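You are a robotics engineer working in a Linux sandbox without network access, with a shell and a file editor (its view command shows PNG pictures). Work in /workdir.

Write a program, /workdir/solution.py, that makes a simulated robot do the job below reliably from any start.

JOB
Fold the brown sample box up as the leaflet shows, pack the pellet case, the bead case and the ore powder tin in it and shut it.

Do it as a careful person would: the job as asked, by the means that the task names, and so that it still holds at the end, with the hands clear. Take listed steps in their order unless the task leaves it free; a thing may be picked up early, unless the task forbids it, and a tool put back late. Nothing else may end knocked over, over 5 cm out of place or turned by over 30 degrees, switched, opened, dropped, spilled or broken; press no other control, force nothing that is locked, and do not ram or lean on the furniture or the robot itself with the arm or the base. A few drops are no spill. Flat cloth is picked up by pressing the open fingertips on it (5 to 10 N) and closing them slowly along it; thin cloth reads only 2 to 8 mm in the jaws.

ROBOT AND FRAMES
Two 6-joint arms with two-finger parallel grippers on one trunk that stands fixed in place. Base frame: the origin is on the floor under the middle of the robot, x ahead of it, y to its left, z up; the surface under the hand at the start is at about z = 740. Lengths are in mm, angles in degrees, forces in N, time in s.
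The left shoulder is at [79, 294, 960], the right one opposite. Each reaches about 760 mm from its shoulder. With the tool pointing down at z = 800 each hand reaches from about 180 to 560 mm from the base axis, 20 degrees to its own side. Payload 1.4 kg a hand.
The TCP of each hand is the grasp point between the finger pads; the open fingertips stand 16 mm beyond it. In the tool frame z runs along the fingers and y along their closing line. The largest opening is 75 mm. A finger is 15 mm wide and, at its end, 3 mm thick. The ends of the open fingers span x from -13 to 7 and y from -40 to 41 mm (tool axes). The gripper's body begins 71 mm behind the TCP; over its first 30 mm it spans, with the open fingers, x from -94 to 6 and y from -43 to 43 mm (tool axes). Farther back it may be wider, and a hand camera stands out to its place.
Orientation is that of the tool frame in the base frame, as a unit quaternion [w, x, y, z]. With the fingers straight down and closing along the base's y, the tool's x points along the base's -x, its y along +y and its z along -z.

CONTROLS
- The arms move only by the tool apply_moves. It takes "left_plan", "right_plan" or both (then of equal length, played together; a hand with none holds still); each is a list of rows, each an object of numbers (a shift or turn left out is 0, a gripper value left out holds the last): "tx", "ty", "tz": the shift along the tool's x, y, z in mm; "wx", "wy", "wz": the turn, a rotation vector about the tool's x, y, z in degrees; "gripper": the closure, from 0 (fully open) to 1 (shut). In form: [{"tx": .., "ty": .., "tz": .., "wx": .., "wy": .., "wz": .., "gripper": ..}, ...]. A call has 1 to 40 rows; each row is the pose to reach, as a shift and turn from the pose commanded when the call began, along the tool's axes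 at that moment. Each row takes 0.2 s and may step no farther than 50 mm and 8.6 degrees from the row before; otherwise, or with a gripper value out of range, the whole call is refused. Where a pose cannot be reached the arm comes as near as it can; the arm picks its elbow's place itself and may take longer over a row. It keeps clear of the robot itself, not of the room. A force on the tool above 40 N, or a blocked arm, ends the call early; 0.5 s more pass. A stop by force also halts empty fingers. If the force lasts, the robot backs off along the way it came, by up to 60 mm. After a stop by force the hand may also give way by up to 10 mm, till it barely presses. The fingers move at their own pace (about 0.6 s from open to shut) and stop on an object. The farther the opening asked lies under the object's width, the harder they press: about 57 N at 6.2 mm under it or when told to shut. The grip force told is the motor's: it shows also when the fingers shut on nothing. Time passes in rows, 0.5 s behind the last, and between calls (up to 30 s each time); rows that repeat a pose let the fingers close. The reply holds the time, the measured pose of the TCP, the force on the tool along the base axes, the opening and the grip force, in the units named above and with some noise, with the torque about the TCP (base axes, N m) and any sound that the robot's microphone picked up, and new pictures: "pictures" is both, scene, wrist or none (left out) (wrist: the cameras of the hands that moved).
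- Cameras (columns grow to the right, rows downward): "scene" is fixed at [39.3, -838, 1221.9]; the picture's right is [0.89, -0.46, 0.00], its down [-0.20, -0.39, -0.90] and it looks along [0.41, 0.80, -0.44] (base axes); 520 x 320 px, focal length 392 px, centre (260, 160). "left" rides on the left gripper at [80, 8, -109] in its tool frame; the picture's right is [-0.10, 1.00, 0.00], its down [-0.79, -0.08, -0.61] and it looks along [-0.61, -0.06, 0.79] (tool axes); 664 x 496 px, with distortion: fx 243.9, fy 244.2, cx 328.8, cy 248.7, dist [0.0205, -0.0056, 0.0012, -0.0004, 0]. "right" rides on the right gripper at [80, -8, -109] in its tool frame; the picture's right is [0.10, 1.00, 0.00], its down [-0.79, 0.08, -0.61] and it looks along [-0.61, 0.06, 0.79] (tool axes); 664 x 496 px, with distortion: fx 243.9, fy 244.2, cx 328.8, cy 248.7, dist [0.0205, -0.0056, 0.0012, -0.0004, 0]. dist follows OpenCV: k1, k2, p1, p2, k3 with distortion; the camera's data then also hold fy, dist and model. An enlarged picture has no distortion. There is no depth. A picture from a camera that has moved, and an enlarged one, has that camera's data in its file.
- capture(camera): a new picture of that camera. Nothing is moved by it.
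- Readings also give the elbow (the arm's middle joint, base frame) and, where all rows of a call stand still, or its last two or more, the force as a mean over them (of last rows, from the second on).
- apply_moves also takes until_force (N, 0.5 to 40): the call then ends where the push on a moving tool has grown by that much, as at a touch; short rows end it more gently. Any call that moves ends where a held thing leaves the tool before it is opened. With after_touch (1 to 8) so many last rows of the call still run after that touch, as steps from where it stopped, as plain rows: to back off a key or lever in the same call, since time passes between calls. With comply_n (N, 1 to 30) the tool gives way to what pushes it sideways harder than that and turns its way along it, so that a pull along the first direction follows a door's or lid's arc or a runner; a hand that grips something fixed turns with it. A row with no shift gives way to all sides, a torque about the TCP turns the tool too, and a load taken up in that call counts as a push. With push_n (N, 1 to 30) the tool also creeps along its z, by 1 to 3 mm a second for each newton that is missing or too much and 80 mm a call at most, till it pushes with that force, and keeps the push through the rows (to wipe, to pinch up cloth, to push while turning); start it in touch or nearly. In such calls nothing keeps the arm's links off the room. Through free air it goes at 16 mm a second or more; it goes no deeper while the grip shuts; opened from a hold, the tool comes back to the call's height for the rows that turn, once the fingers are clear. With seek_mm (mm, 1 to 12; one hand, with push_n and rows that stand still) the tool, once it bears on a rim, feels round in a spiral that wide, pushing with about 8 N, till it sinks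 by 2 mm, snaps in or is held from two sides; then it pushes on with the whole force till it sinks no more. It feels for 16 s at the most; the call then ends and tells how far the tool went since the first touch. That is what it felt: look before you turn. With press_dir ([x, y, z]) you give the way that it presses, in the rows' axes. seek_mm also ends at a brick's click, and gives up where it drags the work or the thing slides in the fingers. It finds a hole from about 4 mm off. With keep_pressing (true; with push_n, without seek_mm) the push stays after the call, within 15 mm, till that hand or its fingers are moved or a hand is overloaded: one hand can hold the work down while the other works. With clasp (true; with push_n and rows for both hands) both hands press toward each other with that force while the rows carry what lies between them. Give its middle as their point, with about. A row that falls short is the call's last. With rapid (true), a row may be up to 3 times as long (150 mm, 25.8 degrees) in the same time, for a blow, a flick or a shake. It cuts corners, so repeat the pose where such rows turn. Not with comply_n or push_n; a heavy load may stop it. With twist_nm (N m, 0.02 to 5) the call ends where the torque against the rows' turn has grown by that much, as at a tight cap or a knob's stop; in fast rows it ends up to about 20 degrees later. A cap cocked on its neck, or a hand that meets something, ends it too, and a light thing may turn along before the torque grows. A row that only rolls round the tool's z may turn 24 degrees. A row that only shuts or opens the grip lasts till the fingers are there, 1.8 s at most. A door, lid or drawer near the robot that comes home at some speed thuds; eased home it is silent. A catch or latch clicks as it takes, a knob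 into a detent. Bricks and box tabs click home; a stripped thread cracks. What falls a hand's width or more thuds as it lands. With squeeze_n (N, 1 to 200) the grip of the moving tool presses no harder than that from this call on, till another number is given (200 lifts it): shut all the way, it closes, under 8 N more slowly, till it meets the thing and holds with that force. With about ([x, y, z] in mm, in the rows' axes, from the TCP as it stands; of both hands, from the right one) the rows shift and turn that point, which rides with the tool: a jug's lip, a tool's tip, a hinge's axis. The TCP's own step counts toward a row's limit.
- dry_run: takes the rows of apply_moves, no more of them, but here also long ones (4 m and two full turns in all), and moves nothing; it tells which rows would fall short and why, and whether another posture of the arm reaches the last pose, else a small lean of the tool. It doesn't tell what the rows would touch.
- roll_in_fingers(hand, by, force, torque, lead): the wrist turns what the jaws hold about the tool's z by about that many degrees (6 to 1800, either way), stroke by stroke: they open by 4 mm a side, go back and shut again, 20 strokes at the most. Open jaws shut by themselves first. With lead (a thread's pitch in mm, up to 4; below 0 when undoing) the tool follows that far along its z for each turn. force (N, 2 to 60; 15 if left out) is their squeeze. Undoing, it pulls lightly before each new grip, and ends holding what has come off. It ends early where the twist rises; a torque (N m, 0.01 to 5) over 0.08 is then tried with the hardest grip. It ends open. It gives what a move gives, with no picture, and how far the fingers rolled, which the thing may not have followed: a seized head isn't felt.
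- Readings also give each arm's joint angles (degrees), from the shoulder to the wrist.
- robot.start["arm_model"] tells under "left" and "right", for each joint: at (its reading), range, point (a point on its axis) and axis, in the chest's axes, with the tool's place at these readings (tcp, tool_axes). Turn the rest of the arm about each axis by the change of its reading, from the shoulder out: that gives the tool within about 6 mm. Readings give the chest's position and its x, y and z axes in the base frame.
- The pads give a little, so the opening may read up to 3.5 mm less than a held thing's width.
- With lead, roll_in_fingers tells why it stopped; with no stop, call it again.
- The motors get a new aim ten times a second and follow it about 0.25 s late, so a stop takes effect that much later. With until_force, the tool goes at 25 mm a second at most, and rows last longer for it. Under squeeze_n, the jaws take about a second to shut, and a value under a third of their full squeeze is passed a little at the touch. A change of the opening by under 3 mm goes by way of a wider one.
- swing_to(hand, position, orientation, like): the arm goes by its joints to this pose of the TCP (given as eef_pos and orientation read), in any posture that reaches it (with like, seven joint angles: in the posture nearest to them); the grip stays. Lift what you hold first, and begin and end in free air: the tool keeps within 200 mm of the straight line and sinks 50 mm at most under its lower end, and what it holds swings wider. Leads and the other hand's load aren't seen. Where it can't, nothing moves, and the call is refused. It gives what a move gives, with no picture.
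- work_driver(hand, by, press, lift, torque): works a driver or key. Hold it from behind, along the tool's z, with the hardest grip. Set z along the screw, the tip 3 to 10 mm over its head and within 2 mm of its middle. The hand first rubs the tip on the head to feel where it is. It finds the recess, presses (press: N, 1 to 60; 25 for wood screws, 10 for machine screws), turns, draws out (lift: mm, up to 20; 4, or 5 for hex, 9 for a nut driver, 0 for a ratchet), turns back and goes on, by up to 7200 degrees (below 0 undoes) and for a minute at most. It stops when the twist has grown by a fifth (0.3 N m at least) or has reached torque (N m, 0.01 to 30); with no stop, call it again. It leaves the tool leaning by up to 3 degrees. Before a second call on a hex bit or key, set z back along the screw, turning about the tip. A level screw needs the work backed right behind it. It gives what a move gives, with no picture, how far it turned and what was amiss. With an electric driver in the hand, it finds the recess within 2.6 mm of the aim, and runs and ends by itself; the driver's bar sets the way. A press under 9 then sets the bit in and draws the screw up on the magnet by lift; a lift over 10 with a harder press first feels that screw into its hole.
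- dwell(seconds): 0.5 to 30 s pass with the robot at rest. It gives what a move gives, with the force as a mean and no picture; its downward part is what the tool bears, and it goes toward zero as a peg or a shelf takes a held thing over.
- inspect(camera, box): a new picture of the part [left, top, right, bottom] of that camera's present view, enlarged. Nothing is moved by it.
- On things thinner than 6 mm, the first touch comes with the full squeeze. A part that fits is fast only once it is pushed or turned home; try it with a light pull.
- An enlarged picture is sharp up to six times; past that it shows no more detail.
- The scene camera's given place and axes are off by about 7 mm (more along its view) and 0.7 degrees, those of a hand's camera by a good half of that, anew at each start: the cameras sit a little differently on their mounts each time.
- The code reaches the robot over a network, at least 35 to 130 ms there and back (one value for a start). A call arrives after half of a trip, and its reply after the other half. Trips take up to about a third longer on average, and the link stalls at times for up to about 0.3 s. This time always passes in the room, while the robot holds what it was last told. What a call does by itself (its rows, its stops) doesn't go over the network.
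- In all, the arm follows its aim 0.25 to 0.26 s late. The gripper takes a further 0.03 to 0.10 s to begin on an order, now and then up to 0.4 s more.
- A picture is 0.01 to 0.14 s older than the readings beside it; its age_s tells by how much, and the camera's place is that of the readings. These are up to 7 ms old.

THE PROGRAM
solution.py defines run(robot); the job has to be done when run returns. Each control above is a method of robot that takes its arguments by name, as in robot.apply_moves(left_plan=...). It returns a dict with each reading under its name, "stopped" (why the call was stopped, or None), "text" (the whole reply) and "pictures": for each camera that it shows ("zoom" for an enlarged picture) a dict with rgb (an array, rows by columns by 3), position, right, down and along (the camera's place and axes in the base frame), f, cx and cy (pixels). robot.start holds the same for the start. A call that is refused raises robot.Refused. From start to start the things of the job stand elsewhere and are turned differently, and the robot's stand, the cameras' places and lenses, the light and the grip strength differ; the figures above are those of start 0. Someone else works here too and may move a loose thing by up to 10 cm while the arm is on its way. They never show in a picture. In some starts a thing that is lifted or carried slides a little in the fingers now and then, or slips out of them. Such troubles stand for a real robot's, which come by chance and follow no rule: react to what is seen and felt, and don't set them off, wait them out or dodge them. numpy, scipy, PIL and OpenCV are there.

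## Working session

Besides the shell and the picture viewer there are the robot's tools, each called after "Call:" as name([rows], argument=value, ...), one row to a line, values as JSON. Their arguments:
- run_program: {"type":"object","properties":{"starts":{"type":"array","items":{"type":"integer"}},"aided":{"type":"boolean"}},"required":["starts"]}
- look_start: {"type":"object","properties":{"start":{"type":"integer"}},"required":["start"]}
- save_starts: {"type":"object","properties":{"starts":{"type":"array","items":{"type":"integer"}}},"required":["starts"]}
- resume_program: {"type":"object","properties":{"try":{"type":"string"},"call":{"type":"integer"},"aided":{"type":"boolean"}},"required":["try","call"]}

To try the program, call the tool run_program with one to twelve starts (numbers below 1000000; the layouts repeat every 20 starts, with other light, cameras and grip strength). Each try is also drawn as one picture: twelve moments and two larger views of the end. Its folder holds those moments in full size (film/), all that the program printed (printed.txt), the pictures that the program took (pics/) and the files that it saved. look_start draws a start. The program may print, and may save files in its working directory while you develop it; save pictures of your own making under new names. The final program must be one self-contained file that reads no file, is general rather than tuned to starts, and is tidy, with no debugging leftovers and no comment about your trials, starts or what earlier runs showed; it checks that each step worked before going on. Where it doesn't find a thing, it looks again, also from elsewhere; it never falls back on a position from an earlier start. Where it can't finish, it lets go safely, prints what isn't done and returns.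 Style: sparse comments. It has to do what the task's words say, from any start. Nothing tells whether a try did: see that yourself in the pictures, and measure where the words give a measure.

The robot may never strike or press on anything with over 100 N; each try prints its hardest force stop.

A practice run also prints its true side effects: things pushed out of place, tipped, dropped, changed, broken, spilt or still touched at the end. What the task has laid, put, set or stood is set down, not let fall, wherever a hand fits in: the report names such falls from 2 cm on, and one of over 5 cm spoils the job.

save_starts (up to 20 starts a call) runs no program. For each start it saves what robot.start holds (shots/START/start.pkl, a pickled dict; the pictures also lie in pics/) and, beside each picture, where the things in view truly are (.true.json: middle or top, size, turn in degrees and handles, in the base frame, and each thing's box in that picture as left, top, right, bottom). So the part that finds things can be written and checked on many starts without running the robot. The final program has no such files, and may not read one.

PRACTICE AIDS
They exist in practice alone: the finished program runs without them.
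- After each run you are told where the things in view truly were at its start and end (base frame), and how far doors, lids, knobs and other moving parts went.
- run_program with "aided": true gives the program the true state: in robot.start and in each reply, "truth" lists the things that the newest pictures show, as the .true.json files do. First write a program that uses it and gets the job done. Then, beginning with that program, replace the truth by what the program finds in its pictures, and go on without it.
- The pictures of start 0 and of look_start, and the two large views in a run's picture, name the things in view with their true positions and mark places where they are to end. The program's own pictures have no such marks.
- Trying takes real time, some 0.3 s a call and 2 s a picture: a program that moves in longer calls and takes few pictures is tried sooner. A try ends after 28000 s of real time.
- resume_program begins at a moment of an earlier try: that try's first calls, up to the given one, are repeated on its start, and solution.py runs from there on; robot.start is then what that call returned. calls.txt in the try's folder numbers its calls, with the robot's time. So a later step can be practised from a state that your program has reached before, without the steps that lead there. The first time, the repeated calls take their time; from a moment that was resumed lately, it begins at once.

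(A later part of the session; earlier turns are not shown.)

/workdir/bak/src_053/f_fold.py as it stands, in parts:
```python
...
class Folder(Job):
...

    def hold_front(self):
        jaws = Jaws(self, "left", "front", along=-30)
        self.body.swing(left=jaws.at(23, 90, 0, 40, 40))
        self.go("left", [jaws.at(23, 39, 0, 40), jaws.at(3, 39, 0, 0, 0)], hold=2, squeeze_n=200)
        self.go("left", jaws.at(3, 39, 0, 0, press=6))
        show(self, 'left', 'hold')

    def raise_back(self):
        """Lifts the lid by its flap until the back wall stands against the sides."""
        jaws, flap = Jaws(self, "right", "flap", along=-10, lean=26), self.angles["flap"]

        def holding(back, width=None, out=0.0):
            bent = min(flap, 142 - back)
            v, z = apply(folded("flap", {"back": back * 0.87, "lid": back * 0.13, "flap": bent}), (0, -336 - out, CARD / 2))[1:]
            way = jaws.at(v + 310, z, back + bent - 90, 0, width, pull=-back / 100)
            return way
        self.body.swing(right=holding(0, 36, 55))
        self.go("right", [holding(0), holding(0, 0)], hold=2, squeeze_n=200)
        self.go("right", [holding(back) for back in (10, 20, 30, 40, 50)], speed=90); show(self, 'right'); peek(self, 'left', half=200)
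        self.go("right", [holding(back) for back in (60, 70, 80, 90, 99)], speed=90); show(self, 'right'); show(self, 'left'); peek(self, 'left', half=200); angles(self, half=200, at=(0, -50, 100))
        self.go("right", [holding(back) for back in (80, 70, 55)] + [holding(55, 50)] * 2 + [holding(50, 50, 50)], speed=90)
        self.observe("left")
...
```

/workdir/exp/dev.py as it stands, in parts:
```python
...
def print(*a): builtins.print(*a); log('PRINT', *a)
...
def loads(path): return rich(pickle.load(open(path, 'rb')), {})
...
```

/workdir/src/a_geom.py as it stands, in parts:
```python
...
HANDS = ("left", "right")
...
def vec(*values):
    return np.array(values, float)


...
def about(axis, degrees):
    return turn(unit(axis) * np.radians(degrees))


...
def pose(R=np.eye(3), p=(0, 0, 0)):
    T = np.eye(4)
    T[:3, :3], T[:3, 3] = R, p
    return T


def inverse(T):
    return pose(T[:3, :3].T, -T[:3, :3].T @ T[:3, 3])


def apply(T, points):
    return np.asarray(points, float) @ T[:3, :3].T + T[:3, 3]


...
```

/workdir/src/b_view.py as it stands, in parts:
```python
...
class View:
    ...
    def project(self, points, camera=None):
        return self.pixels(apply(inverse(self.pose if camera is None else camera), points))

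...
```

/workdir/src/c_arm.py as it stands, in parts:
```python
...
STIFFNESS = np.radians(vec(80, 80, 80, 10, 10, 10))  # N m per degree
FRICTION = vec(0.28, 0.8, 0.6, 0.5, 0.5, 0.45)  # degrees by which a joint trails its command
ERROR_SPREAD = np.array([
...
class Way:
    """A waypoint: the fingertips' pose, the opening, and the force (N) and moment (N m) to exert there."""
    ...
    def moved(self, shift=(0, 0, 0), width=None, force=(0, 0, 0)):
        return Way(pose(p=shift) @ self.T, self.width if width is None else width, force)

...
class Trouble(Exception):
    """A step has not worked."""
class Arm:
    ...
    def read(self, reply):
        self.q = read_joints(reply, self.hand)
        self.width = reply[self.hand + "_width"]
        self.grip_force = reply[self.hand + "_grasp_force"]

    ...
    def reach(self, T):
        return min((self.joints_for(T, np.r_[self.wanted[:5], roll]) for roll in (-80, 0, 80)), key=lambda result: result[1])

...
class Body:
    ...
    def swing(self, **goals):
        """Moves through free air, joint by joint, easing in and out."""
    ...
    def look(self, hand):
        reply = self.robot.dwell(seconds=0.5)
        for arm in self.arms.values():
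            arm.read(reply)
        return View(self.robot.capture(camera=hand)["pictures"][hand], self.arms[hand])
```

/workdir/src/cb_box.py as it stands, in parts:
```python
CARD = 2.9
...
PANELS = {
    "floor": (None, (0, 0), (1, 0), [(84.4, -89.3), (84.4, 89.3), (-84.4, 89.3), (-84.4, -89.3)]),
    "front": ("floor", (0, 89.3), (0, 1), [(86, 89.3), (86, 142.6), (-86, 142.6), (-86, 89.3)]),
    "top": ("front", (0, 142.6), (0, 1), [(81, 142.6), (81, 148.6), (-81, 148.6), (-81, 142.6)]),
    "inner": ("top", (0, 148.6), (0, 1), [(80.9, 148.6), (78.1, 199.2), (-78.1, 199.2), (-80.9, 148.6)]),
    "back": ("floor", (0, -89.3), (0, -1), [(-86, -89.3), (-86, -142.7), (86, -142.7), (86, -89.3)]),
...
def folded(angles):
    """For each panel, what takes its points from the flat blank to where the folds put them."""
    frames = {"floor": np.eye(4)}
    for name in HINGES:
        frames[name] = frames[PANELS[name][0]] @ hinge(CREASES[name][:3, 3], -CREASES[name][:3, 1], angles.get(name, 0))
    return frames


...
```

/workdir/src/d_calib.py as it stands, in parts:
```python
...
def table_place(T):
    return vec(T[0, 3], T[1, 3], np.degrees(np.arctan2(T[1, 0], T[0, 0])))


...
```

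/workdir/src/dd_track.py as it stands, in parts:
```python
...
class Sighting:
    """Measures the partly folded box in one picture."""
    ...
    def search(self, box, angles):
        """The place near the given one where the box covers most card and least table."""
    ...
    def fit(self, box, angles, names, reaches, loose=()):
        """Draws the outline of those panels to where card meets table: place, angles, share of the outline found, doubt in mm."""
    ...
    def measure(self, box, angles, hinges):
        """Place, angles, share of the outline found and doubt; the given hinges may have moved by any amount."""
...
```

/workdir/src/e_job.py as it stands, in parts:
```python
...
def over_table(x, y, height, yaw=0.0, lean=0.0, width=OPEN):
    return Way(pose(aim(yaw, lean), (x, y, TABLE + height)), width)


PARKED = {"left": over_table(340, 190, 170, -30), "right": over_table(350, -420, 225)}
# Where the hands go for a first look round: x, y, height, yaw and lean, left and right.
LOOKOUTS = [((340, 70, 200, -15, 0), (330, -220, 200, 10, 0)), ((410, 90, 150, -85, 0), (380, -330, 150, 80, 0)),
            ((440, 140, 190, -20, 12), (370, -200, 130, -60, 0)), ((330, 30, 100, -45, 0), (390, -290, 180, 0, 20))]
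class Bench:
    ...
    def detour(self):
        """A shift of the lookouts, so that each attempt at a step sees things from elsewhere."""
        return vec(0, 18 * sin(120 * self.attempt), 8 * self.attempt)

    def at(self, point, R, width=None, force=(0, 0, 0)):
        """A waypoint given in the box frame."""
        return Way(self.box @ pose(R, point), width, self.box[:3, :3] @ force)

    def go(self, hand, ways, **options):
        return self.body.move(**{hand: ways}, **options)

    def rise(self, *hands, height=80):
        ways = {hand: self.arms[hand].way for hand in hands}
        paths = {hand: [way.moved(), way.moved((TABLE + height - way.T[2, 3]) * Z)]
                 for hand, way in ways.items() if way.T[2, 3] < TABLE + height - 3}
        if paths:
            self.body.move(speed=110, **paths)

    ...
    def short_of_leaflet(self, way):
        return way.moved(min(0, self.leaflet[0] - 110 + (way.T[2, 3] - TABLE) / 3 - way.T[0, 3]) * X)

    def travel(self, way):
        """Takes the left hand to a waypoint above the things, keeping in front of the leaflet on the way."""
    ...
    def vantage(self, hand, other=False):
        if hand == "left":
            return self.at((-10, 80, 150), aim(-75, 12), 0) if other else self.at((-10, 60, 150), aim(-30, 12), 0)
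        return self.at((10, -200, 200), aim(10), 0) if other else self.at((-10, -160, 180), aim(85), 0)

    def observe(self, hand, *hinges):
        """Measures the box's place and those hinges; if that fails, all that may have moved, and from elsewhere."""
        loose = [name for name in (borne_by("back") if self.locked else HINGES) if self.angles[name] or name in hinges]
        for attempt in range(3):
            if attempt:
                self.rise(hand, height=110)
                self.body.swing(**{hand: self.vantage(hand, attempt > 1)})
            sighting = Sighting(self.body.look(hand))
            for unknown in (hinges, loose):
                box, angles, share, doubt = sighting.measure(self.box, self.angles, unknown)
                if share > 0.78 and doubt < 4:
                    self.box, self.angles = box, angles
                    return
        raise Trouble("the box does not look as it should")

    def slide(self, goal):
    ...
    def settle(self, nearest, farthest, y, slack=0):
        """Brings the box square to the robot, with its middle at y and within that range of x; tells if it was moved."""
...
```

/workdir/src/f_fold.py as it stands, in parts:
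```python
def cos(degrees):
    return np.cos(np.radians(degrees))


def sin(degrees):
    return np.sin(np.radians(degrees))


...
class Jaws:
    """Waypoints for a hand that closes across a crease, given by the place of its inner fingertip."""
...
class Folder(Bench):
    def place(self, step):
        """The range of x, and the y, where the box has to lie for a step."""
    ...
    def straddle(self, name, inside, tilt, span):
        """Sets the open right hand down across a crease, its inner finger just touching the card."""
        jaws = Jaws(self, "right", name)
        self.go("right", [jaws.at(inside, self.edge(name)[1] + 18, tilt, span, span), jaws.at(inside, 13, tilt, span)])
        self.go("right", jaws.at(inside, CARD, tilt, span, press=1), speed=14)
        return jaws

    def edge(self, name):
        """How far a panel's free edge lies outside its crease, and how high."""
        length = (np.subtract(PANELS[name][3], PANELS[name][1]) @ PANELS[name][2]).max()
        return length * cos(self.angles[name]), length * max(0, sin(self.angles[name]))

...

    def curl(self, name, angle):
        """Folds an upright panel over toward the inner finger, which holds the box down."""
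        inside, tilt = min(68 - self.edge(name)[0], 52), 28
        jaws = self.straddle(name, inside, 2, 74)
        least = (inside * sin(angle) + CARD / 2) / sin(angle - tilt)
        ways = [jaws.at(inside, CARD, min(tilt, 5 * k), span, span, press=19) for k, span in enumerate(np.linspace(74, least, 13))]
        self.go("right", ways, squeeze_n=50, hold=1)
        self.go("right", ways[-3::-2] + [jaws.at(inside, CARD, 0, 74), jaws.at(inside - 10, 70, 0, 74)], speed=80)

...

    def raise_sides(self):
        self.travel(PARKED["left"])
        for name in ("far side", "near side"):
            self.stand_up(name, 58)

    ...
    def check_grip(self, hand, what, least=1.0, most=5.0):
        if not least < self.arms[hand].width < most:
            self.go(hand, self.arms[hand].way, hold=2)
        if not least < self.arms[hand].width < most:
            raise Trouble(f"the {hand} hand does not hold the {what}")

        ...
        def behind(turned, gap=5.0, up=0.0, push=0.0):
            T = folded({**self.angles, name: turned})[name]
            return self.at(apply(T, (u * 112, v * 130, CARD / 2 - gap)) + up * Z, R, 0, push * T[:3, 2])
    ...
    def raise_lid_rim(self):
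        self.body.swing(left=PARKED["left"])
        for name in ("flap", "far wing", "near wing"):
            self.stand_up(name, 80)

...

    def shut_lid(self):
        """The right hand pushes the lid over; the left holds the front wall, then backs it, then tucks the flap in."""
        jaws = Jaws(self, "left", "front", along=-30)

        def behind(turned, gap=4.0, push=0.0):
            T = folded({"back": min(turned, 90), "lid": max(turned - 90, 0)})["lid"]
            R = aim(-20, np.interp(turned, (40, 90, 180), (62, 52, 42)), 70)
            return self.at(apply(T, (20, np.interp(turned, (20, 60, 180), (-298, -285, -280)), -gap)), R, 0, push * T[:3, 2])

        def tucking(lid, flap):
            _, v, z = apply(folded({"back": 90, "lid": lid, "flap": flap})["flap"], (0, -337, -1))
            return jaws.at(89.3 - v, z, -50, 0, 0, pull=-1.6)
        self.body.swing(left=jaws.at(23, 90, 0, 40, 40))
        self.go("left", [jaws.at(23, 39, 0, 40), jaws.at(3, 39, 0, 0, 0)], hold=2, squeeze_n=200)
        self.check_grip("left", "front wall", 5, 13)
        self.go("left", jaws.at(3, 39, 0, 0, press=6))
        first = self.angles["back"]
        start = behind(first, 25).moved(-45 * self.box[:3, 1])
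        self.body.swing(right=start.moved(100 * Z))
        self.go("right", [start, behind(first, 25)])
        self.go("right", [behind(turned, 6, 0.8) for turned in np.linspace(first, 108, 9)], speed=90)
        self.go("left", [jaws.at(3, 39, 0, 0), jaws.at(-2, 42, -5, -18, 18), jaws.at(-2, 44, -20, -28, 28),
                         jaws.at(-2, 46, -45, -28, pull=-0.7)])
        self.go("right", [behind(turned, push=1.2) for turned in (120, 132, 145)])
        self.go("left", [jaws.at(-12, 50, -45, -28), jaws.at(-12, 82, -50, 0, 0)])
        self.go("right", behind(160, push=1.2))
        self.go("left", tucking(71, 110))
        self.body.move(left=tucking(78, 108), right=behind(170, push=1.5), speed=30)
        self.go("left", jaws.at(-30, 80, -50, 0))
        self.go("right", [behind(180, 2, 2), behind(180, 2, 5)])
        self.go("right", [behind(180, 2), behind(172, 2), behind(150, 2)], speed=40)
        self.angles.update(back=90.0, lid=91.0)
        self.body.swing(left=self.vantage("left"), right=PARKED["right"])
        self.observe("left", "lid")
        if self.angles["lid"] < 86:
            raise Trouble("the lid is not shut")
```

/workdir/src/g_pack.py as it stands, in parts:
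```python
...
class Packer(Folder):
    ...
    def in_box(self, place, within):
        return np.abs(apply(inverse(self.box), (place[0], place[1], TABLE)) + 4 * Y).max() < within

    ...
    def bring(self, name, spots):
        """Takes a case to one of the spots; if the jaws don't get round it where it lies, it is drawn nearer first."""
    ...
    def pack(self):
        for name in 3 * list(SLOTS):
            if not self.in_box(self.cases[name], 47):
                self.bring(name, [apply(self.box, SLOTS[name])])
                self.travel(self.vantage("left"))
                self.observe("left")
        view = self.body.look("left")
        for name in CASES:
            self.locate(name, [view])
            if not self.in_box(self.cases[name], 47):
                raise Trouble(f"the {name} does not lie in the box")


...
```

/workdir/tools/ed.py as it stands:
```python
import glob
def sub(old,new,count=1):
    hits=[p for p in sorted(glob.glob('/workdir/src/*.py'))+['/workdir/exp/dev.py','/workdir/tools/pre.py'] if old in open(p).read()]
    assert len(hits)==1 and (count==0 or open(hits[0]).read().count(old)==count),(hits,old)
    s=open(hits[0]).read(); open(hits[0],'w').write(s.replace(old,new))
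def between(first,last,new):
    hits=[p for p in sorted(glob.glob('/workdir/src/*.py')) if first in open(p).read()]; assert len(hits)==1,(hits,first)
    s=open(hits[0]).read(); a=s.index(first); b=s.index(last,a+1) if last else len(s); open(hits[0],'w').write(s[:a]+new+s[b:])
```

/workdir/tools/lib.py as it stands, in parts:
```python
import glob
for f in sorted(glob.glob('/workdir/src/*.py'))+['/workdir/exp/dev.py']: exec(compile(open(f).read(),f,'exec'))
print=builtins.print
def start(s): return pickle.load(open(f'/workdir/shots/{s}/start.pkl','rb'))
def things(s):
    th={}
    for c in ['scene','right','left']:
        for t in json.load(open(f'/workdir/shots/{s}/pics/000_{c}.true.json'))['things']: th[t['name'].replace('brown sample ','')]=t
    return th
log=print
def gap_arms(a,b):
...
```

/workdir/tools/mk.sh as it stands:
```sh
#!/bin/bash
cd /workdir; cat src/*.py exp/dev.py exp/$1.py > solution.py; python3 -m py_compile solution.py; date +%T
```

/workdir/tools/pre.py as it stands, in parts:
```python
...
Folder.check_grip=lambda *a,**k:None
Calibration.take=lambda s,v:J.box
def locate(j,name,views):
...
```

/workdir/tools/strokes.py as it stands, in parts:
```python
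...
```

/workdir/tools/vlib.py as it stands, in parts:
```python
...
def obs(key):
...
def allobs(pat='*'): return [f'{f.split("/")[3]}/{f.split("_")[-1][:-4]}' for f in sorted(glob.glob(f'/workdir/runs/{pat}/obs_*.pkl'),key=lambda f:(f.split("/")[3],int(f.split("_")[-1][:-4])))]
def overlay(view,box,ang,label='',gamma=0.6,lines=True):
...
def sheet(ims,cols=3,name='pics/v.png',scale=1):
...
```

```bash
cd /workdir && sed -n 30,145p src/dd_track.py; cat > /tmp/v.py <<'E'
exec(open('/workdir/tools/vlib.py').read())
for k in ('063_start20/443','063_start20/446','063_start20/449','063_start13/497','063_start13/500','063_start13/503'):
    r=obs(k); b=r['truth']['box']
    for lid in (20,40):
        t0=time.time(); B,A,s,d=Sighting(r['view']).measure(r['box'],{**r['angles'],'back':44,'lid':lid},('back','lid'))
        print(k,lid,table_place(B)-vec(*b['centre'][:2],(b['yaw']+360)%360-180),round(A['back']),round(A['lid']),f'{s:.2f} {d:.1f} {time.time()-t0:.0f}s')
E
python3 /tmp/v.py
```

```text
        within = (np.einsum("pkj,npj->npk", BOUNDS[..., :2], spots) + BOUNDS[..., 2] < 0.5).all(2)
        return np.where(within & (share > 0), share, np.inf).min(1)

    def rims(self, box, angles, names):
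        """Points along the rims of those panels, and how the camera sees them."""
        frames = {name: box @ T for name, T in folded(angles).items()}
        T = np.concatenate([[frames[name]] * len(RIMS[name][0]) for name in names])
        flat, tangents = (np.vstack([RIMS[name][k] for name in names]) for k in (0, 1))
        middle = np.einsum("nij,nj->ni", T[:, :3, :3], flat + CARD / 2 * Z) + T[:, :3, 3]
        tangents, normals = np.einsum("nij,nj->ni", T[:, :3, :3], tangents), T[:, :3, 2]
        outward, sight = np.cross(tangents, normals), middle - self.view.pose[:3, 3]
        distance = np.linalg.norm(sight, axis=1)
        aside = np.cross(tangents, sight)
        sense = np.sign((aside * outward).sum(1))[:, None]
        length = np.linalg.norm(aside, axis=1)
        aside *= sense / length[:, None]
        skin = normals * np.sign((aside * normals).sum(1))[:, None] * CARD / 2
        beyond = middle + skin + aside * (1 + distance[:, None] / 80)
        seen = (self.depths(frames, middle + skin) > 1 - 4 / distance) & self.view.shows(self.view.project(middle))
        return SimpleNamespace(outer=middle + skin, inner=middle - skin, within=middle - 4 * outward, beyond=beyond,
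                               tangents=tangents * np.sign((sight * normals).sum(1))[:, None], weight=seen * length / distance ** 2,
                               free=seen & np.isinf(self.depths(frames, beyond)),
                               panel=np.concatenate([[name] * len(RIMS[name][0]) for name in names]))

    def support(self, box, angles, names):
        """How well the picture bears out those panels' rims."""
        rims = self.rims(box, angles, names)
        normals = self.view.project(rims.beyond) - self.view.project(rims.outer)
        normals /= np.linalg.norm(normals, axis=1, keepdims=True) + 1e-9
        both = np.array([rims.outer, rims.inner])
        slope = sum(self.view.sample(self.slopes[k], both) * normals[:, k, None] for k in (0, 1))
        edge = np.tanh(np.abs(slope).mean(2) / 0.05).mean(0)
        within, beyond = self.view.sample(self.card, np.array([rims.within, rims.beyond]))
        worth = np.maximum(within, 0) * (edge - 0.4) + np.minimum(within, 0) - 0.5 * rims.free * np.maximum(beyond, 0)
        return rims.weight @ worth

    def scan(self, box, angles, name, hinges):
        """The best support for a panel and those that hang on it, and the angles of the given hinges among them."""
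        names, choices = borne_by(name, hinges), np.arange(-30.5 if name.endswith(" ear") else 0.5, 112, 1.5)
        peaks = [(0.0, {})]
        if name in hinges:
            supports = ndimage.gaussian_filter1d([self.support(box, {**angles, name: choice}, names) for choice in choices], 0.7)
            supports -= 1e-4 * np.minimum(np.abs(choices - angles[name]), 20)
            tops = np.flatnonzero(supports == ndimage.maximum_filter1d(supports, 5))
            peaks = [(supports[k], {name: float(choices[k])}) for k in sorted(tops, key=lambda k: -supports[k])[:3]]
        results = []
        for support, found in peaks:
            for child in hinges:
                if PANELS[child][0] in names:
                    more, others = self.scan(box, {**angles, **found}, child, hinges)
                    support, found = support + more, {**found, **others}
            results.append((support, found))
        return max(results, key=lambda result: result[0])

    def search(self, box, angles):
        """The place near the given one where the box covers most card and least table."""
        frames = folded(angles)
        points = np.vstack([apply(frames[name], 0.9 * flat[::4] + 0.1 * flat.mean(0)) for name, (flat, _) in RIMS.items()])
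        shifts = np.mgrid[-130:131:8, -130:131:8, 0:1].reshape(3, -1).T
        turns = [box @ pose(about(Z, yaw)) for yaw in range(-24, 25, 4)]
        scores = np.array([self.view.sample(self.card, apply(T, points) + shifts[:, None]).sum(1) for T in turns])
        i, j = np.unravel_index(scores.argmax(), scores.shape)
        return pose(p=shifts[j]) @ turns[i]

    def fit(self, box, angles, names, reaches, loose=()):
        """Draws the outline of those panels to where card meets table: place, angles, share of the outline found, doubt in mm."""
        camera = self.view.pose
        spread = np.r_[15, 15, 4, 0.7, 0.7, 0.7, 0.2, 0.2, 0.2, [5 if name in loose else 2 if angles[name] else 0.2 for name in HINGES]]

        def state(x):
            x = x * spread
            return box @ nudge((x[0], x[1], 0, 0, 0, x[2])), camera @ nudge(x[3:9]) @ inverse(camera), {
                name: angles[name] + change for name, change in zip(HINGES, x[9:])}

        def frames(x):
            place, error, bent = state(x)
            return {name: error @ place @ T for name, T in folded(bent).items()}
        x, steps = np.zeros(len(spread)), np.eye(len(spread))
        for reach in reaches:
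            place, error, bent = state(x)
            rims = self.rims(error @ place, bent, names)
            if rims.free.sum() < 10:
                return box, angles, 0.0, np.inf
            points, panels = rims.outer[rims.free], rims.panel[rims.free]
            pixels, normals, gaps, good = card_border(self.view, camera, points, rims.tangents[rims.free], reach)
            now, J = frames(x), []
            for step in steps:
                then, moved = frames(x + step / 100), points.copy()
                for name in set(panels):
                    moved[panels == name] = apply(then[name] @ inverse(now[name]), points[panels == name])
                J.append(((self.view.project(moved) - pixels) * normals).sum(1) * 100)
            J, change, left = np.array(J), np.zeros(len(x)), gaps
            for scale in np.linspace(reach, max(0.7, reach / 8), 8):
                weights = good / (1 + (left / scale) ** 2) ** 2 / (2 * scale) ** 2
                information = (J * weights) @ J.T + steps
                change = np.linalg.solve(information, (J * weights) @ gaps - x)
                left = gaps - change @ J
            x += change
        within, beyond = self.view.sample(self.card, np.array([rims.within, rims.beyond]))[:, rims.free]
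        found = good & (np.abs(left) < 2)
        missed = ~found & ((within < -0.5) | (beyond > 0.5))
        doubt = np.sqrt(np.diag(np.linalg.inv(information))[:3]) * spread[:3] * (1, 1, 2)
        place, _, bent = state(x)
        return place, {name: angles[name] and bent[name] for name in HINGES}, found.sum() / (found.sum() + missed.sum() + 3), doubt.max()

    def measure(self, box, angles, hinges):
        """Place, angles, share of the outline found and doubt; the given hinges may have moved by any amount."""
        steady, reaches = borne_by("floor", hinges), (24, 14, 8, 4)
        place, _, share, doubt = self.fit(box, angles, steady, reaches)
        if doubt > 4:
            steady = list(PANELS)
            place, _, share, _ = self.fit(box, angles, steady, reaches)
        if share < 0.75:
            other, _, better, _ = self.fit(self.search(box, angles), angles, steady, reaches)
            place = other if better > share + 0.1 else place
        return self.fit(place, {**angles, **self.scan(place, angles, "floor", hinges)[1]}, list(PANELS), (6, 3, 2), hinges)
063_start20/443 20 [  14.2 -119.8    0.5] 27 7 0.52 1.7 1s
063_start20/443 40 [  14.2 -120.2    0.5] 24 11 0.51 1.7 1s
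063_start20/446 20 [  13.3 -117.5    0.6] 23 10 0.48 1.7 1s
063_start20/446 40 [  13.3 -117.5    0.6] 23 10 0.48 1.7 1s
063_start20/449 20 [  1.5 -92.8  -8.8] 20 58 0.28 1.6 1s
063_start20/449 40 [  -0.8 -109.3  -10.8] 44 41 0.26 10.1 1s
063_start13/497 20 [  35.3 -189.4   -1.8] 109 74 0.48 6.0 1s
063_start13/497 40 [  39.2 -211.2   -2. ] 102 17 0.55 2.7 1s
063_start13/500 20 [  34.3 -184.6   -1.9] 110 72 0.51 5.9 1s
063_start13/500 40 [  39.4 -211.8   -1.9] 103 17 0.56 2.7 1s
063_start13/503 20 [  3.6 -37.3  -0.2] 98 99 0.34 2.1 1s
063_start13/503 40 [  3.  -37.5  -0.5] 70 1 0.55 2.1 1s
```

```bash
cd /workdir && sed -n 1,24p src/dd_track.py; PYTHONPATH=tools python3 - <<'E'
from ed import *
between('''    def search(self, box, angles):''','''    def fit(self, box''','''    def search(self, box, angles):
        """The place near the given one where the box covers most card and least else in the picture."""
        corners = [apply(T, np.pad(PANELS[name][3], ((0, 0), (0, 1)))) for name, T in folded(angles).items()]
        ends, corners, card = np.cumsum(list(map(len, corners))), np.vstack(corners), self.card[::3, ::3]

        def cover(place):
            shape = np.zeros(card.shape, np.uint8)
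            for panel in np.split(np.int32(self.view.project(apply(place, corners)) / 3), ends[:-1]):
                cv2.fillConvexPoly(shape, panel, 1)
            return card[shape > 0].sum()
        for step, count in ((22, 6), (8, 2)):
            shifts = np.arange(-count, count + 1) * step
            box = max((box @ pose(about(Z, yaw * step), (u, v, 0)) for u in shifts for v in shifts for yaw in (-1, -0.5, 0, 0.5, 1)), key=cover)
        return box

''')
E
cat > tools/moved.py <<'E'
exec(open('/workdir/tools/vlib.py').read())
import sys
rng=np.random.default_rng(1); n=bad=lost=0
for k in allobs(sys.argv[1])[::int(sys.argv[2])]:
    r=obs(k)
    if r['hinges'] is None or 'shut' in r['where']: continue
    S=Sighting(r['view']); B0,A0,s0,d0=S.measure(r['box'],r['angles'],r['hinges'])
    if s0<.78: continue
    a=rng.uniform(0,7); d=rng.uniform(40,110); P=r['box']@pose(about(Z,rng.uniform(-15,15)),(d*np.cos(a),d*np.sin(a),0))
    t0=time.time(); B,A,s,dd=S.measure(P,r['angles'],r['hinges']); e=table_place(B)-table_place(B0); n+=1
    if np.abs(e).max()>3: lost+=1; bad+=s>.78 and dd<4; print(k,r['where'],round(d),e,f'{s:.2f} {dd:.1f} {time.time()-t0:.0f}s')
print(n,lost,bad)
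E
python3 /tmp/v.py; python3 tools/moved.py '063*' 2
```

```text
def panel_bounds(corners):
    """Half planes (a, b, c) whose common part is the panel."""
    corners = np.array(corners, float)
    steps = np.roll(corners, -1, axis=0) - corners
    normals = steps[:, ::-1] * (1, -1) / np.linalg.norm(steps, axis=1)[:, None]
    return np.resize(np.column_stack([normals, -(normals @ corners.T).max(1)]), (8, 3))


BOUNDS = np.array([panel_bounds(panel[3]) for panel in PANELS.values()])
RIMS = {name: [np.pad(part, ((0, 0), (0, 1))) for part in along_edges(np.array(panel[3], float), 5)] for name, panel in PANELS.items()}


class Sighting:
    """Measures the partly folded box in one picture."""

    def __init__(self, view):
        self.view, soft = view, view.soft
        self.card = np.where(is_card(soft), 1, -1.0 * (is_table(soft) | (soft.min(2) > 90))).astype(np.float32)
        self.slopes = [cv2.Sobel(np.log(soft + 12), cv2.CV_32F, 1 - k, k) / 8 for k in (0, 1)]

    def depths(self, frames, points):
        """Where the line of sight through each point first meets a panel, as a share of the way to the point."""
063_start20/443 20 [ 6.2 -7.6 -0.4] 50 2 0.62 1.8 1s
063_start20/443 40 [ 6.2 -7.6 -0.4] 50 2 0.62 1.8 1s
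063_start20/446 20 [ 5.4 -7.5 -0.5] 52 23 0.62 1.7 1s
063_start20/446 40 [ 5.4 -7.6 -0.5] 52 23 0.62 1.7 1s
063_start20/449 20 [-0.2  5.9 -0.6] 86 87 0.57 3.3 1s
063_start20/449 40 [  3.4 -10.8  -0.6] 17 62 0.67 3.0 1s
063_start13/497 20 [-3.2 -4.5 -0.4] 42 22 0.93 2.0 1s
063_start13/497 40 [-3.5 -4.6 -0.3] 42 22 0.93 2.0 1s
063_start13/500 20 [-3.1 -4.6 -0.6] 42 18 0.93 1.9 1s
063_start13/500 40 [-3.5 -4.5 -0.5] 40 20 0.92 2.0 1s
063_start13/503 20 [-6.5  3.7 -0.7] 88 87 0.65 3.4 1s
063_start13/503 40 [  1.6 -31.3   0.3] 111 62 0.63 13.8 1s
063_start13/99 measure:1115 69 [-40.6   2.5  -0.1] 0.62 2.9 1s
063_start13/130 measure:1115 95 [32.7  2.   0.1] 0.52 5.0 1s
063_start20/85 measure:1115 66 [-38.6  25.9   0.2] 0.61 6.0 0s
063_start20/115 measure:1115 58 [32.6 33.1 -0.3] 0.56 2.5 0s
063_start20/128 fold_ear:1169 84 [  8.7 -34.8   7. ] 0.37 2.8 0s
50 5 0
```

```bash
cd /workdir && cat > /tmp/v.py <<'E'
exec(open('/workdir/tools/vlib.py').read())
ims=[]
for k in ('063_start20/446','063_start20/449'):
    r=obs(k); b=r['truth']['box']
    B,A,s,d=Sighting(r['view']).measure(r['box'],{**r['angles'],'back':44,'lid':25},('back','lid'))
    ims.append(overlay(r['view'],B,A,f'{k} {s:.2f} {A["back"]:.0f} {A["lid"]:.0f}'))
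sheet(ims,2)
E
python3 /tmp/v.py
```

```text
(no output)
```

View /workdir/pics/v.png

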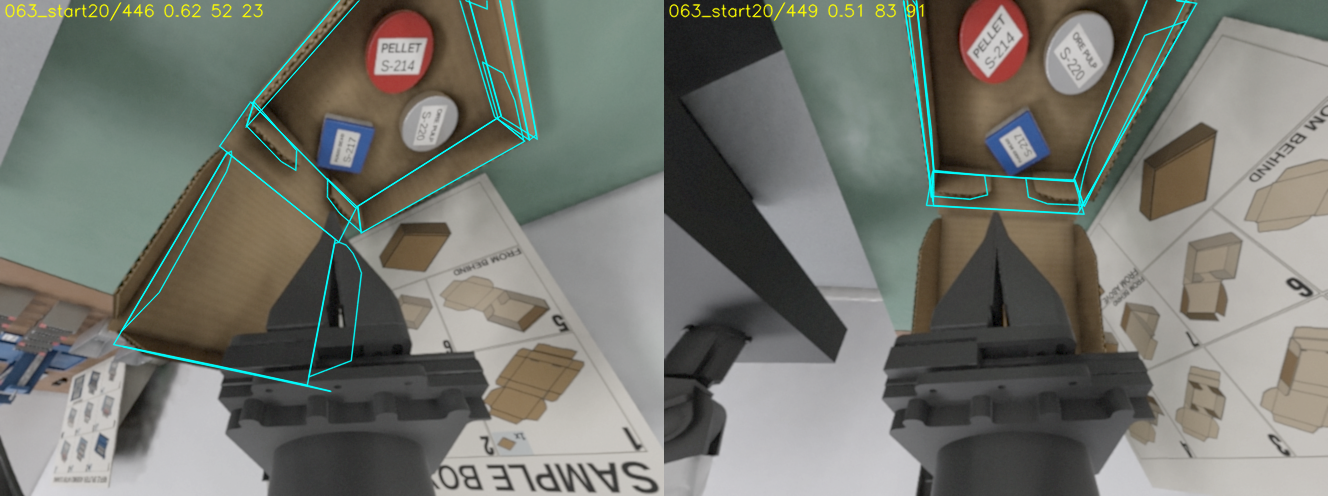

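```bash
cd /workdir && PYTHONPATH=tools python3 - <<'E'
from ed import *
sub('vec(0.28, 0.8, 0.6, 0.5, 0.5, 0.45)','vec(0.24, 0.72, 0.45, 0.37, 0.31, 0.35)')
sub('''        for attempt in range(3):
            if attempt:
                self.rise(hand, height=110)
                self.body.swing(**{hand: self.vantage(hand, attempt > 1)})
''','''        for attempt in range(4):
            if attempt:
                self.rise(hand, height=110)
                self.body.swing(**{hand: self.short_of_leaflet(self.vantage(hand, attempt == 3).moved(self.detour))})
''')
sub('''                    return
        raise Trouble("the box does not look as it should")''','''                    return
            if attempt:
                self.box = sighting.search(self.box, self.angles)
        raise Trouble("the box does not look as it should")''')
between('''    def curl(self, name, angle):''','''    def raise_sides''','''    def curl(self, name):
        """Folds an upright panel over toward the inner finger, which holds the box down, and presses it flat."""
        inside = min(65 - self.edge(name)[0], 52)
        jaws = self.straddle(name, inside, 2, 74)
        over = [jaws.at(inside, CARD, min(28, 5 * k), span, span, press=19) for k, span in enumerate(np.linspace(74, 17, 12))]
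        flat = jaws.at(inside, CARD, 0, 17, press=19, share=0)
        self.go("right", over + [flat], squeeze_n=50, hold=1)
        self.go("right", over[::-2] + [jaws.at(inside, CARD, 0, 74, 74), jaws.at(inside - 10, 70, 0, 74)], speed=80)

    def measure_panel(self, name):
        self.rise("right", height=68)
        self.body.swing(right=Jaws(self, "right", name).at(10, 72, 0, 74, 74))
        self.observe("right", name)

    def stand_up(self, name, least):
        """Works a side, wing or flap until it rests at that angle or more."""
        for stroke in range(9):
            if self.angles[name] < least and (self.settle(*self.place(name), slack=6 * bool(stroke)) or not stroke):
                self.measure_panel(name)
            if self.angles[name] >= least:
                return
            (self.prise if self.angles[name] < 55 else self.curl)(name)
            self.measure_panel(name)
        raise Trouble(f"the {name} does not stay up")

''')
sub('''            self.stand_up(name, 80)''','''            self.stand_up(name, 88)''')
between('''    def shut_lid(self):''','''        def behind(turned, gap=4.0''','''    def hold_front(self):
        jaws = Jaws(self, "left", "front", along=-30)
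        self.travel(jaws.at(23, 90, 0, 40, 40))
        self.go("left", [jaws.at(23, 39, 0, 40), jaws.at(3, 39, 0, 0, 0)], hold=2, squeeze_n=200)
        self.check_grip("left", "front wall", 5, 13)
        return jaws

    def slide(self, goal):
        """Once the lid is off the table, the box is drawn by its front wall."""
        if self.angles["back"] < 12:
            return super().slide(goal)
        self.hold_front()
        there = Way(goal @ inverse(self.box) @ self.arms["left"].way.T)
        self.go("left", [there, there, there.moved(width=40)], hold=2)
        self.box = goal
        self.travel(self.vantage("left"))
        self.observe("left")

    def push_lid_over(self):
        """The right hand pushes the lid; the left holds the front wall, then backs it, then tucks the flap in."""
''')
sub('''            T = folded({"back": min(turned, 90), "lid": max(turned - 90, 0)})["lid"]
''','''            back = min(turned - self.angles["lid"], 90)
            T = folded({"back": back, "lid": turned - back})["lid"]
''')
between('''        self.body.swing(left=jaws.at(23, 90, 0, 40, 40))
        self.go("left", [jaws.at(23, 39''','''        self.go("left", jaws.at(3, 39, 0, 0, press=6))''','''        jaws = self.hold_front()
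''')
sub('''        first = self.angles["back"]
''','''        first = self.angles["back"] + self.angles["lid"]
''')
between('''        self.angles.update(back=90.0, lid=91.0)''',None,'''
    def shut_lid(self):
        self.body.swing(left=self.vantage("left"), right=PARKED["right"])
        self.observe("left", "back", "lid")
        if min(self.angles["back"], self.angles["lid"]) > 86:
            return
        self.settle(*self.place("back"), slack=15)
        self.push_lid_over()
        self.angles.update(back=44.0, lid=30.0)  # as they spring back if the lid has not caught
        self.body.swing(left=self.vantage("left"), right=PARKED["right"])
        _, angles, share, _ = Sighting(self.body.look("left")).measure(self.box, {**self.angles, "back": 90.0, "lid": 91.0}, ["lid"])
        if share < 0.78 or angles["lid"] < 86:
            raise Trouble("the lid is not shut")
''')
sub('''            if not self.in_box(self.cases[name], 47):
                self.bring(name''','''            if not self.in_box(self.cases[name], 47):
                self.settle(*self.place("back"), slack=15)
                self.bring(name''')
E
sed -n 1,105p src/g_pack.py
```

```text
SLOTS = {"bead case": (0, -36, 0), "ore powder tin": (36, 31, 0), "pellet case": (-36, 31, 0)}
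PLATFORM = vec(-200, -470, 760), vec(190, 470, 880)  # the robot's own, with the margin that it keeps


def outside_block(points, low, high):
    return np.linalg.norm(np.maximum(np.maximum(low - points, points - high), 0), axis=1)


class Packer(Folder):
    def gaps(self, points, but):
        """How far the points are from anything but the table and one case."""
        behind = points - self.leaflet
        gaps = [outside_block(points, *PLATFORM),
                np.maximum(behind @ vec(-cos(LEAFLET_LEAN), 0, sin(LEAFLET_LEAN)), np.abs(behind[:, 1]) - LEAFLET_WIDTH / 2) - 5,
                outside_block(points, vec(0, GRID[self.table][:, 1].max() + 30, 0), vec(2000, 2000, TABLE + 50))]
        for name, place in self.cases.items():
            if name != but:
                aside = np.linalg.norm(points[:, :2] - place[:2], axis=1) - (32 if CASES[name][2] else 26)
                gaps.append(np.maximum(aside, points[:, 2] - TABLE - CASE_HEIGHT - CARD))
        for bounds, T in zip(BOUNDS, folded(self.angles).values()):
            local = apply(inverse(self.box @ T), points)
            beyond = np.maximum((local[:, :2] @ bounds[:, :2].T + bounds[:, 2]).max(1), 0)
            gaps.append(np.hypot(beyond, local[:, 2] - CARD / 2) + 8 * (T[2, 2] > 0.99))
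        return np.min(gaps, axis=0)

    def room(self, way, but):
        centres, radii = way.balls()
        return (self.gaps(centres, but) - radii).min()

    def bearing(self, place):
        """A place's distance and heading from the left arm's base."""
        away = place[:2] - self.arms["left"].chain.points[0][:2]
        return np.linalg.norm(away), np.degrees(np.arctan2(away[1], away[0]))

    def over_case(self, place, height, yaw, lean, width):
        x, y = place[:2] + max(0, lean - 18) / 6 * vec(cos(yaw), sin(yaw))
        return over_table(x, y, height + CARD * self.in_box(place, 85), yaw, lean, width)

    def in_box(self, place, within):
        return np.abs(apply(inverse(self.box), (place[0], place[1], TABLE)) + 4 * Y).max() < within

    def hand_yaw(self, name, place, lean, width, lying=False):
        """The best yaw for the left hand at a case's place, or None."""
        arm, outward = self.arms["left"], self.bearing(place)[1]

        def merit(yaw):
            skew = abs((yaw - place[2] + 45) % 90 - 45) if lying and CASES[name][2] else 0
            gap = self.room(self.over_case(place, 6, yaw, lean, width), name)
            return min(gap, 14) - skew / 2 - abs(yaw - outward) / 25 if gap > 0 and skew < lean - 10 else -np.inf
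        for value, yaw in sorted(((merit(yaw), yaw) for yaw in outward + np.arange(-104, 105, 4)), reverse=True):
            ways = (self.over_case(place, height, yaw, lean, width) for height in (6, 90))
            if value > -np.inf and all(arm.joints_for(way.T, np.r_[-outward, 50, 70, 60, 90, yaw - outward])[1] < 3 for way in ways):
                return yaw
        return None

    def plan_carry(self, name, spots):
        """The first of the spots to which the case can be taken: the spot, the hand's lean and its yaws here and there."""
        for lean in (18, 30):
            here = self.hand_yaw(name, self.cases[name], lean, OPEN, lying=True)
            for spot in spots if here is not None else ():
                there = self.hand_yaw(name, spot, lean, 64)
                if there is not None:
                    return spot, lean, here, there
        return None

    def on_case(self, name, place):
        """The waypoint with the shut fingertips on a case's lid."""
        distance, heading = self.bearing(place)
        lean = np.interp(distance, (450, 620, 710), (20, 40, 58))
        ways = [Way(pose(R, (*place[:2], TABLE + CASE_HEIGHT)), 0)
                for R in (aim(heading, lean), aim(heading, lean + 8, heading - 50), aim(-90, 22, 180))]
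        return max(ways, key=lambda way: min(5, self.room(way, name)) - round(self.arms["left"].reach(way.T)[1]))

    def draw_near(self, name):
        """Slides a case to a free place within easy reach, with the fingertips pressed on its lid."""
        here = vec(*self.cases[name][:2], TABLE)
        spots = [spot for spot in self.free_spots(name, 570, 60) if np.linalg.norm(spot - here) > 30][:60]
        if not spots:
            raise Trouble(f"there is no room for the {name}")
        spot = max(spots, key=lambda spot: min(34, self.gaps(np.linspace(here, spot, 7)[1:] + 9 * Z, name).min()))
        first, last, pull = self.on_case(name, here), self.on_case(name, spot), 2 * unit(spot - here) - 5 * Z
        self.go("left", [first.moved(10 * Z), first.moved(force=-5 * Z), first.moved(force=pull), last.moved(force=pull),
                         last.moved(force=-3 * Z), last.moved(10 * Z), last.moved(72 * Z)])
        self.locate(name, [self.body.look("left")])

    def bring(self, name, spots):
        """Takes a case to one of the spots; if the jaws don't get round it where it lies, it is drawn nearer first."""
        for _ in range(6):
            plan, expected = self.plan_carry(name, spots), self.cases[name]
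            hover = self.over_case(expected, 90, plan[2], plan[1], OPEN) if plan else self.on_case(name, expected).moved(72 * Z)
            self.travel(hover)
            self.locate(name, [self.body.look("left")])
            if apart(self.arms["left"].way.T, hover.T)[0] < 6 and np.linalg.norm((self.cases[name] - expected)[:2]) < 10:
                if plan:
                    return self.carry(name, *plan)
                self.draw_near(name)
        raise Trouble(f"the hand does not get at the {name}")

    def carry(self, name, spot, lean, here, there):
        place = self.cases[name]
        self.go("left", [self.over_case(place, height, here, lean, OPEN) for height in (35, 6)])
        self.go("left", self.arms["left"].way.moved(width=0), hold=3, squeeze_n=30)
        self.check_grip("left", name, 42, 71)
```

```bash
cd /workdir && sed -n 44,57p tools/pre.py | cut -c1-220; sed -i 's/^Calibration.take=lambda s,v:J.box/Calibration.take=lambda s,v:J.box\nsearch_blank=lambda v:J.box/' tools/pre.py; timeout 500 python3 tools/pre.py 3,14,6,13 look_round look_closely 2>&1 | cut -c1-200 | tail -40
```

```text
    q,m=_jf(a,T,near)
    if m>2 and sys._getframe(1).f_code.co_name=='move': note('miss',-m)
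    return q,m
Arm.joints_for=jf
Body.look=lambda s,h: PICS.append(1)
def observe(j,hand,*hinges,**k):
    PICS.append(1); f=sys._getframe(1).f_code.co_name
    for n in hinges:
        k=seen[n]=seen.get(n,-1)+1
        if f=='measure': j.angles[n]=(0.5,19,70,88)[min(k,3)]
        elif n.endswith(' ear'): j.angles[n]=0 if k==0 else 87 if 'back' in n else 76
        elif 'side' in n: j.angles[n]=71 if j.angles['front']<80 else 91
        elif n=='back' and f=='raise_back': j.angles[n]=25
Bench.observe=observe
layout 3 [ 655. -140.  740.] 315.0 295.0
   t [19, 40, 67] calls 16 pics 19
layout 14 [ 605. -235.  740.] 265.0 200.0
  TROUBLE look_round the left hand cannot reach [473.   0. 890.] ['look_round:69', 'tour:54', 'sw:39']
Traceback (most recent call last):
  File "/workdir/tools/pre.py", line 78, in <module>
    try: getattr(J,name)(); times.append(round(R.t))
         ~~~~~~~~~~~~~~~^^
  File "/workdir/src/g_pack.py", line 134, in clear_room
    nearest, farthest, y = self.place("far side")
                           ~~~~~~~~~~^^^^^^^^^^^^
  File "/workdir/src/f_fold.py", line 41, in place
    return max(nearest, front + 88 if "near" in step else min(385, front + 75)), min(farthest, self.leaflet[0] - room), y
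                                                                                               ~~~~~~~~~~~~^^^
TypeError: 'NoneType' object is not subscriptable
```

```bash
cd /workdir && sed -i "s/f=='measure': j.angles\[n\]=(0.5,19,70,88)/f=='measure_panel': j.angles[n]=(0.5,19,72,93)/" tools/pre.py && PYTHONPATH=tools python3 - <<'E'
from ed import *
sub('((410, 90, 150, -85, 0), (380, -330, 150, 80, 0))','((390, 80, 140, -80, 12), (380, -330, 150, 80, 0))')
sub('return vec(0, 18 * sin(120 * self.attempt), 8 * self.attempt)','return vec(0, 18 * sin(120 * self.attempt), 6 * self.attempt)')
exec(open('/workdir/tools/vlib.py').read())
job=loads('runs/063_start3/state_0.pkl')
for pair in LOOKOUTS[1:]:
    for h,l in zip(HANDS,pair):
        print(h,l,[round(job.arms[h].reach(over_table(*l).moved(s).T)[1]) for s in ((0,0,0),(70,0,0),(0,-90,0),(70,-90,0),(70,-106,30))])
E
timeout 550 python3 tools/pre.py 14,6,19 2>&1 | cut -c1-200 | tail -40
```

```text
layout 14 [ 605. -235.  740.] 265.0 200.0
    bead case -> [315.  140.   41.9] lean 18
    ore powder tin -> [525.   80.   64.7] lean 18
    bead case -> [ 378.5 -132.    36.4] lean 18
    ore powder tin -> [414.5 -65.   40.2] lean 18
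    DRAW pellet case [540. 110.  87.]
    pellet case -> [342.5 -65.   53.7] lean 18
Traceback (most recent call last):
  File "/workdir/tools/pre.py", line 78, in <module>
    try: getattr(J,name)(); times.append(round(R.t))
         ~~~~~~~~~~~~~~~^^
  File "/workdir/src/f_fold.py", line 328, in shut_lid
    _, angles, share, _ = Sighting(self.body.look("left")).measure(self.box, {**self.angles, "back": 90.0, "lid": 91.0}, ["lid"])
                          ~~~~~~~~^^^^^^^^^^^^^^^^^^^^^^^^
  File "/workdir/src/dd_track.py", line 19, in __init__
    self.view, soft = view, view.soft
                            ^^^^^^^^^
AttributeError: 'NoneType' object has no attribute 'soft'Traceback (most recent call last):
  File "<stdin>", line 4, in <module>
  File "<string>", line 1, in <module>
  File "<string>", line 2, in <module>
  File "/workdir/src/a_geom.py", line 7, in <module>
    import cv2
ModuleNotFoundError: No module named 'cv2'
```

```bash
cd /workdir && sed -i 's/^search_blank=lambda v:J.box/search_blank=lambda v:J.box\nSighting=lambda v:SimpleNamespace(measure=lambda b,a,h:(b,a,1,0))/' tools/pre.py; python3 - <<'E'
exec(open('/workdir/tools/vlib.py').read())
job=loads('runs/063_start3/state_0.pkl')
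for pair in LOOKOUTS[1:]:
    for h,l in zip(HANDS,pair):
        print(h,l,[round(job.arms[h].reach(over_table(*l).moved(s).T)[1]) for s in ((0,0,0),(70,0,0),(0,-90,0),(70,-90,0),(70,-106,30))])
E
timeout 550 python3 tools/pre.py 14,6,19 2>&1 | cut -c1-200 | grep -v -e '->' | tail -40
```

```text
left (390, 80, 140, -80, 12) [0, 0, 0, 0, 4]
right (380, -330, 150, 80, 0) [0, 0, 0, 0, 0]
left (440, 140, 190, -20, 12) [0, 0, 0, 12, 16]
right (370, -200, 130, -60, 0) [0, 0, 0, 0, 0]
left (330, 30, 100, -45, 0) [0, 0, 0, 11, 14]
right (390, -290, 180, 0, 20) [0, 0, 0, 0, 0]
layout 14 [ 605. -235.  740.] 265.0 200.0
    DRAW pellet case [540. 110.  87.]
   t [23, 72, 99, 177, 271, 349, 514, 554, 620, 662] calls 252 pics 73
    raise_sides:109>stand_up:102>prise:77 miss -5
    raise_back:263 miss -6
    raise_back:264 miss -3
    shut_lid:325>push_lid_over:306 miss -5
    shut_lid:327 swing-box -14
layout 6 [ 507.5 -135.   740. ] 175.0 300.0
   t [20, 40, 67, 160, 267, 345, 555, 595, 659, 701] calls 265 pics 72
    raise_sides:109>stand_up:102>prise:77 miss -4
    raise_back:263 miss -5
    raise_back:264 miss -3
    shut_lid:325>push_lid_over:306 miss -5
    shut_lid:327 swing-box -15
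layout 19 [ 612.5 -280.   740. ] 265.0 155.0
    DRAW ore powder tin [525.   5. -22.]
   t [23, 74, 100, 179, 273, 351, 516, 556, 619, 662] calls 252 pics 73
    clear_room:145>bring:97>carry:121 miss -4
    raise_sides:109>stand_up:102>prise:77 miss -5
    raise_back:263 miss -6
    raise_back:264 miss -3
    pack:153>bring:93>travel:111 miss -2
    shut_lid:325>push_lid_over:306 miss -5
    shut_lid:327 swing-box -14
```

```bash
cd /workdir && PYTHONPATH=tools python3 - <<'E'
from ed import *
sub('(440, 140, 190, -20, 12)','(425, 140, 180, -25, 18)')
sub('(330, 30, 100, -45, 0)','(330, 30, 100, -45, 10)')
E
python3 - <<'E'
exec(open('/workdir/tools/vlib.py').read())
job=loads('runs/063_start3/state_0.pkl')
for pair in LOOKOUTS[2:]:
    for h,l in zip(HANDS[:1],pair):
        print(h,l,[round(job.arms[h].reach(over_table(*l).moved(s).T)[1]) for s in ((0,0,0),(70,0,0),(0,-90,0),(70,-90,0),(70,-106,30))])
E
sed -i 's/measure:\\d+ r/measure\\w*:\\d+ r/' tools/strokes.py; cat tools/sum.py; tools/mk.sh full
```

```text
left (425, 140, 180, -25, 18) [0, 0, 0, 0, 0]
left (330, 30, 100, -45, 10) [0, 0, 0, 0, 0]
# compact summary of the last batch of runs (or of the given pattern)
import sys,glob,re
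ds=sorted(glob.glob('/workdir/runs/*')); pat=sys.argv[1] if len(sys.argv)>1 else ds[-1].split('/')[-1][:3]
for d in [d for d in ds if d.split('/')[-1].startswith(pat)]:
    out=[d.split('/')[-1]]
    try: L=open(d+'/out.txt').read().split('\n')
    except FileNotFoundError: L=open(d+'/printed.txt').read().split('\n')
    import numpy as np
    E=[[float(x) for x in m[1].split()] for l in L if (m:=re.search(r':\d+ . \[.*?\] e \[(.*?)\]',l))]; E0=np.median(E,0) if E else np.zeros(3)
    for l in L:
        if l.startswith('=='): w=l.split(); out.append(f'\n {w[1]} {w[2]} {w[3]}'+(''.join(' '+x for x in w[5:] if x!='['))+':')
        elif l.startswith('calib'): out.append('cal%.1f'%max(map(float,re.search(r'miss \[(.*)\]',l)[1].split())))
        elif m:=re.match(r'(#\d+) t\d+ (\w+):\d+ . \[(.*?)\] e (\[.*?\])?(.*)s(\d\.\d\d) d([\d.inf]+)(.*)',l):
            e=[round(float(x)-y) for x,y in zip(m[4][1:-1].split(),E0)] if m[4] else [0]
            s=(re.sub(r'(-?\d+)\((-?\d+)\)',lambda k:k[2] if abs(int(k[1])-int(k[2]))<5 else k[0],m[8].strip()) or m[2][:5])+m[5].strip()
            if float(m[6])<0.8 or float(m[7])>3 or max(map(abs,e))>6: s+=f'!{m[1]} s{m[6]} d{m[7]} e{e}'
            out.append(s+',')
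        elif m:=re.match(r'(#\d+) t\d+ (\w+).*?\[(.*?)\] e (\[.*?\])?.*uv \[(.*)\]',l):
            e=[round(float(x)-y) for x,y in zip(m[4][1:-1].split(),E0)] if m[4] else [0]; uv=[round(float(x)) for x in m[5].split()]
            out.append(m[2][:4]+(str(uv) if max(map(abs,uv))<100 else '')+(f'!{m[1]} e{e}' if max(map(abs,e))>6 else '')+',')
        elif l.strip(): out.append('<'+re.sub(r'\(the readings.*|While .*?:|stopped in |the force on the tool ','',l.strip())[:150]+'>')
    print(*out)
06:52:07
```

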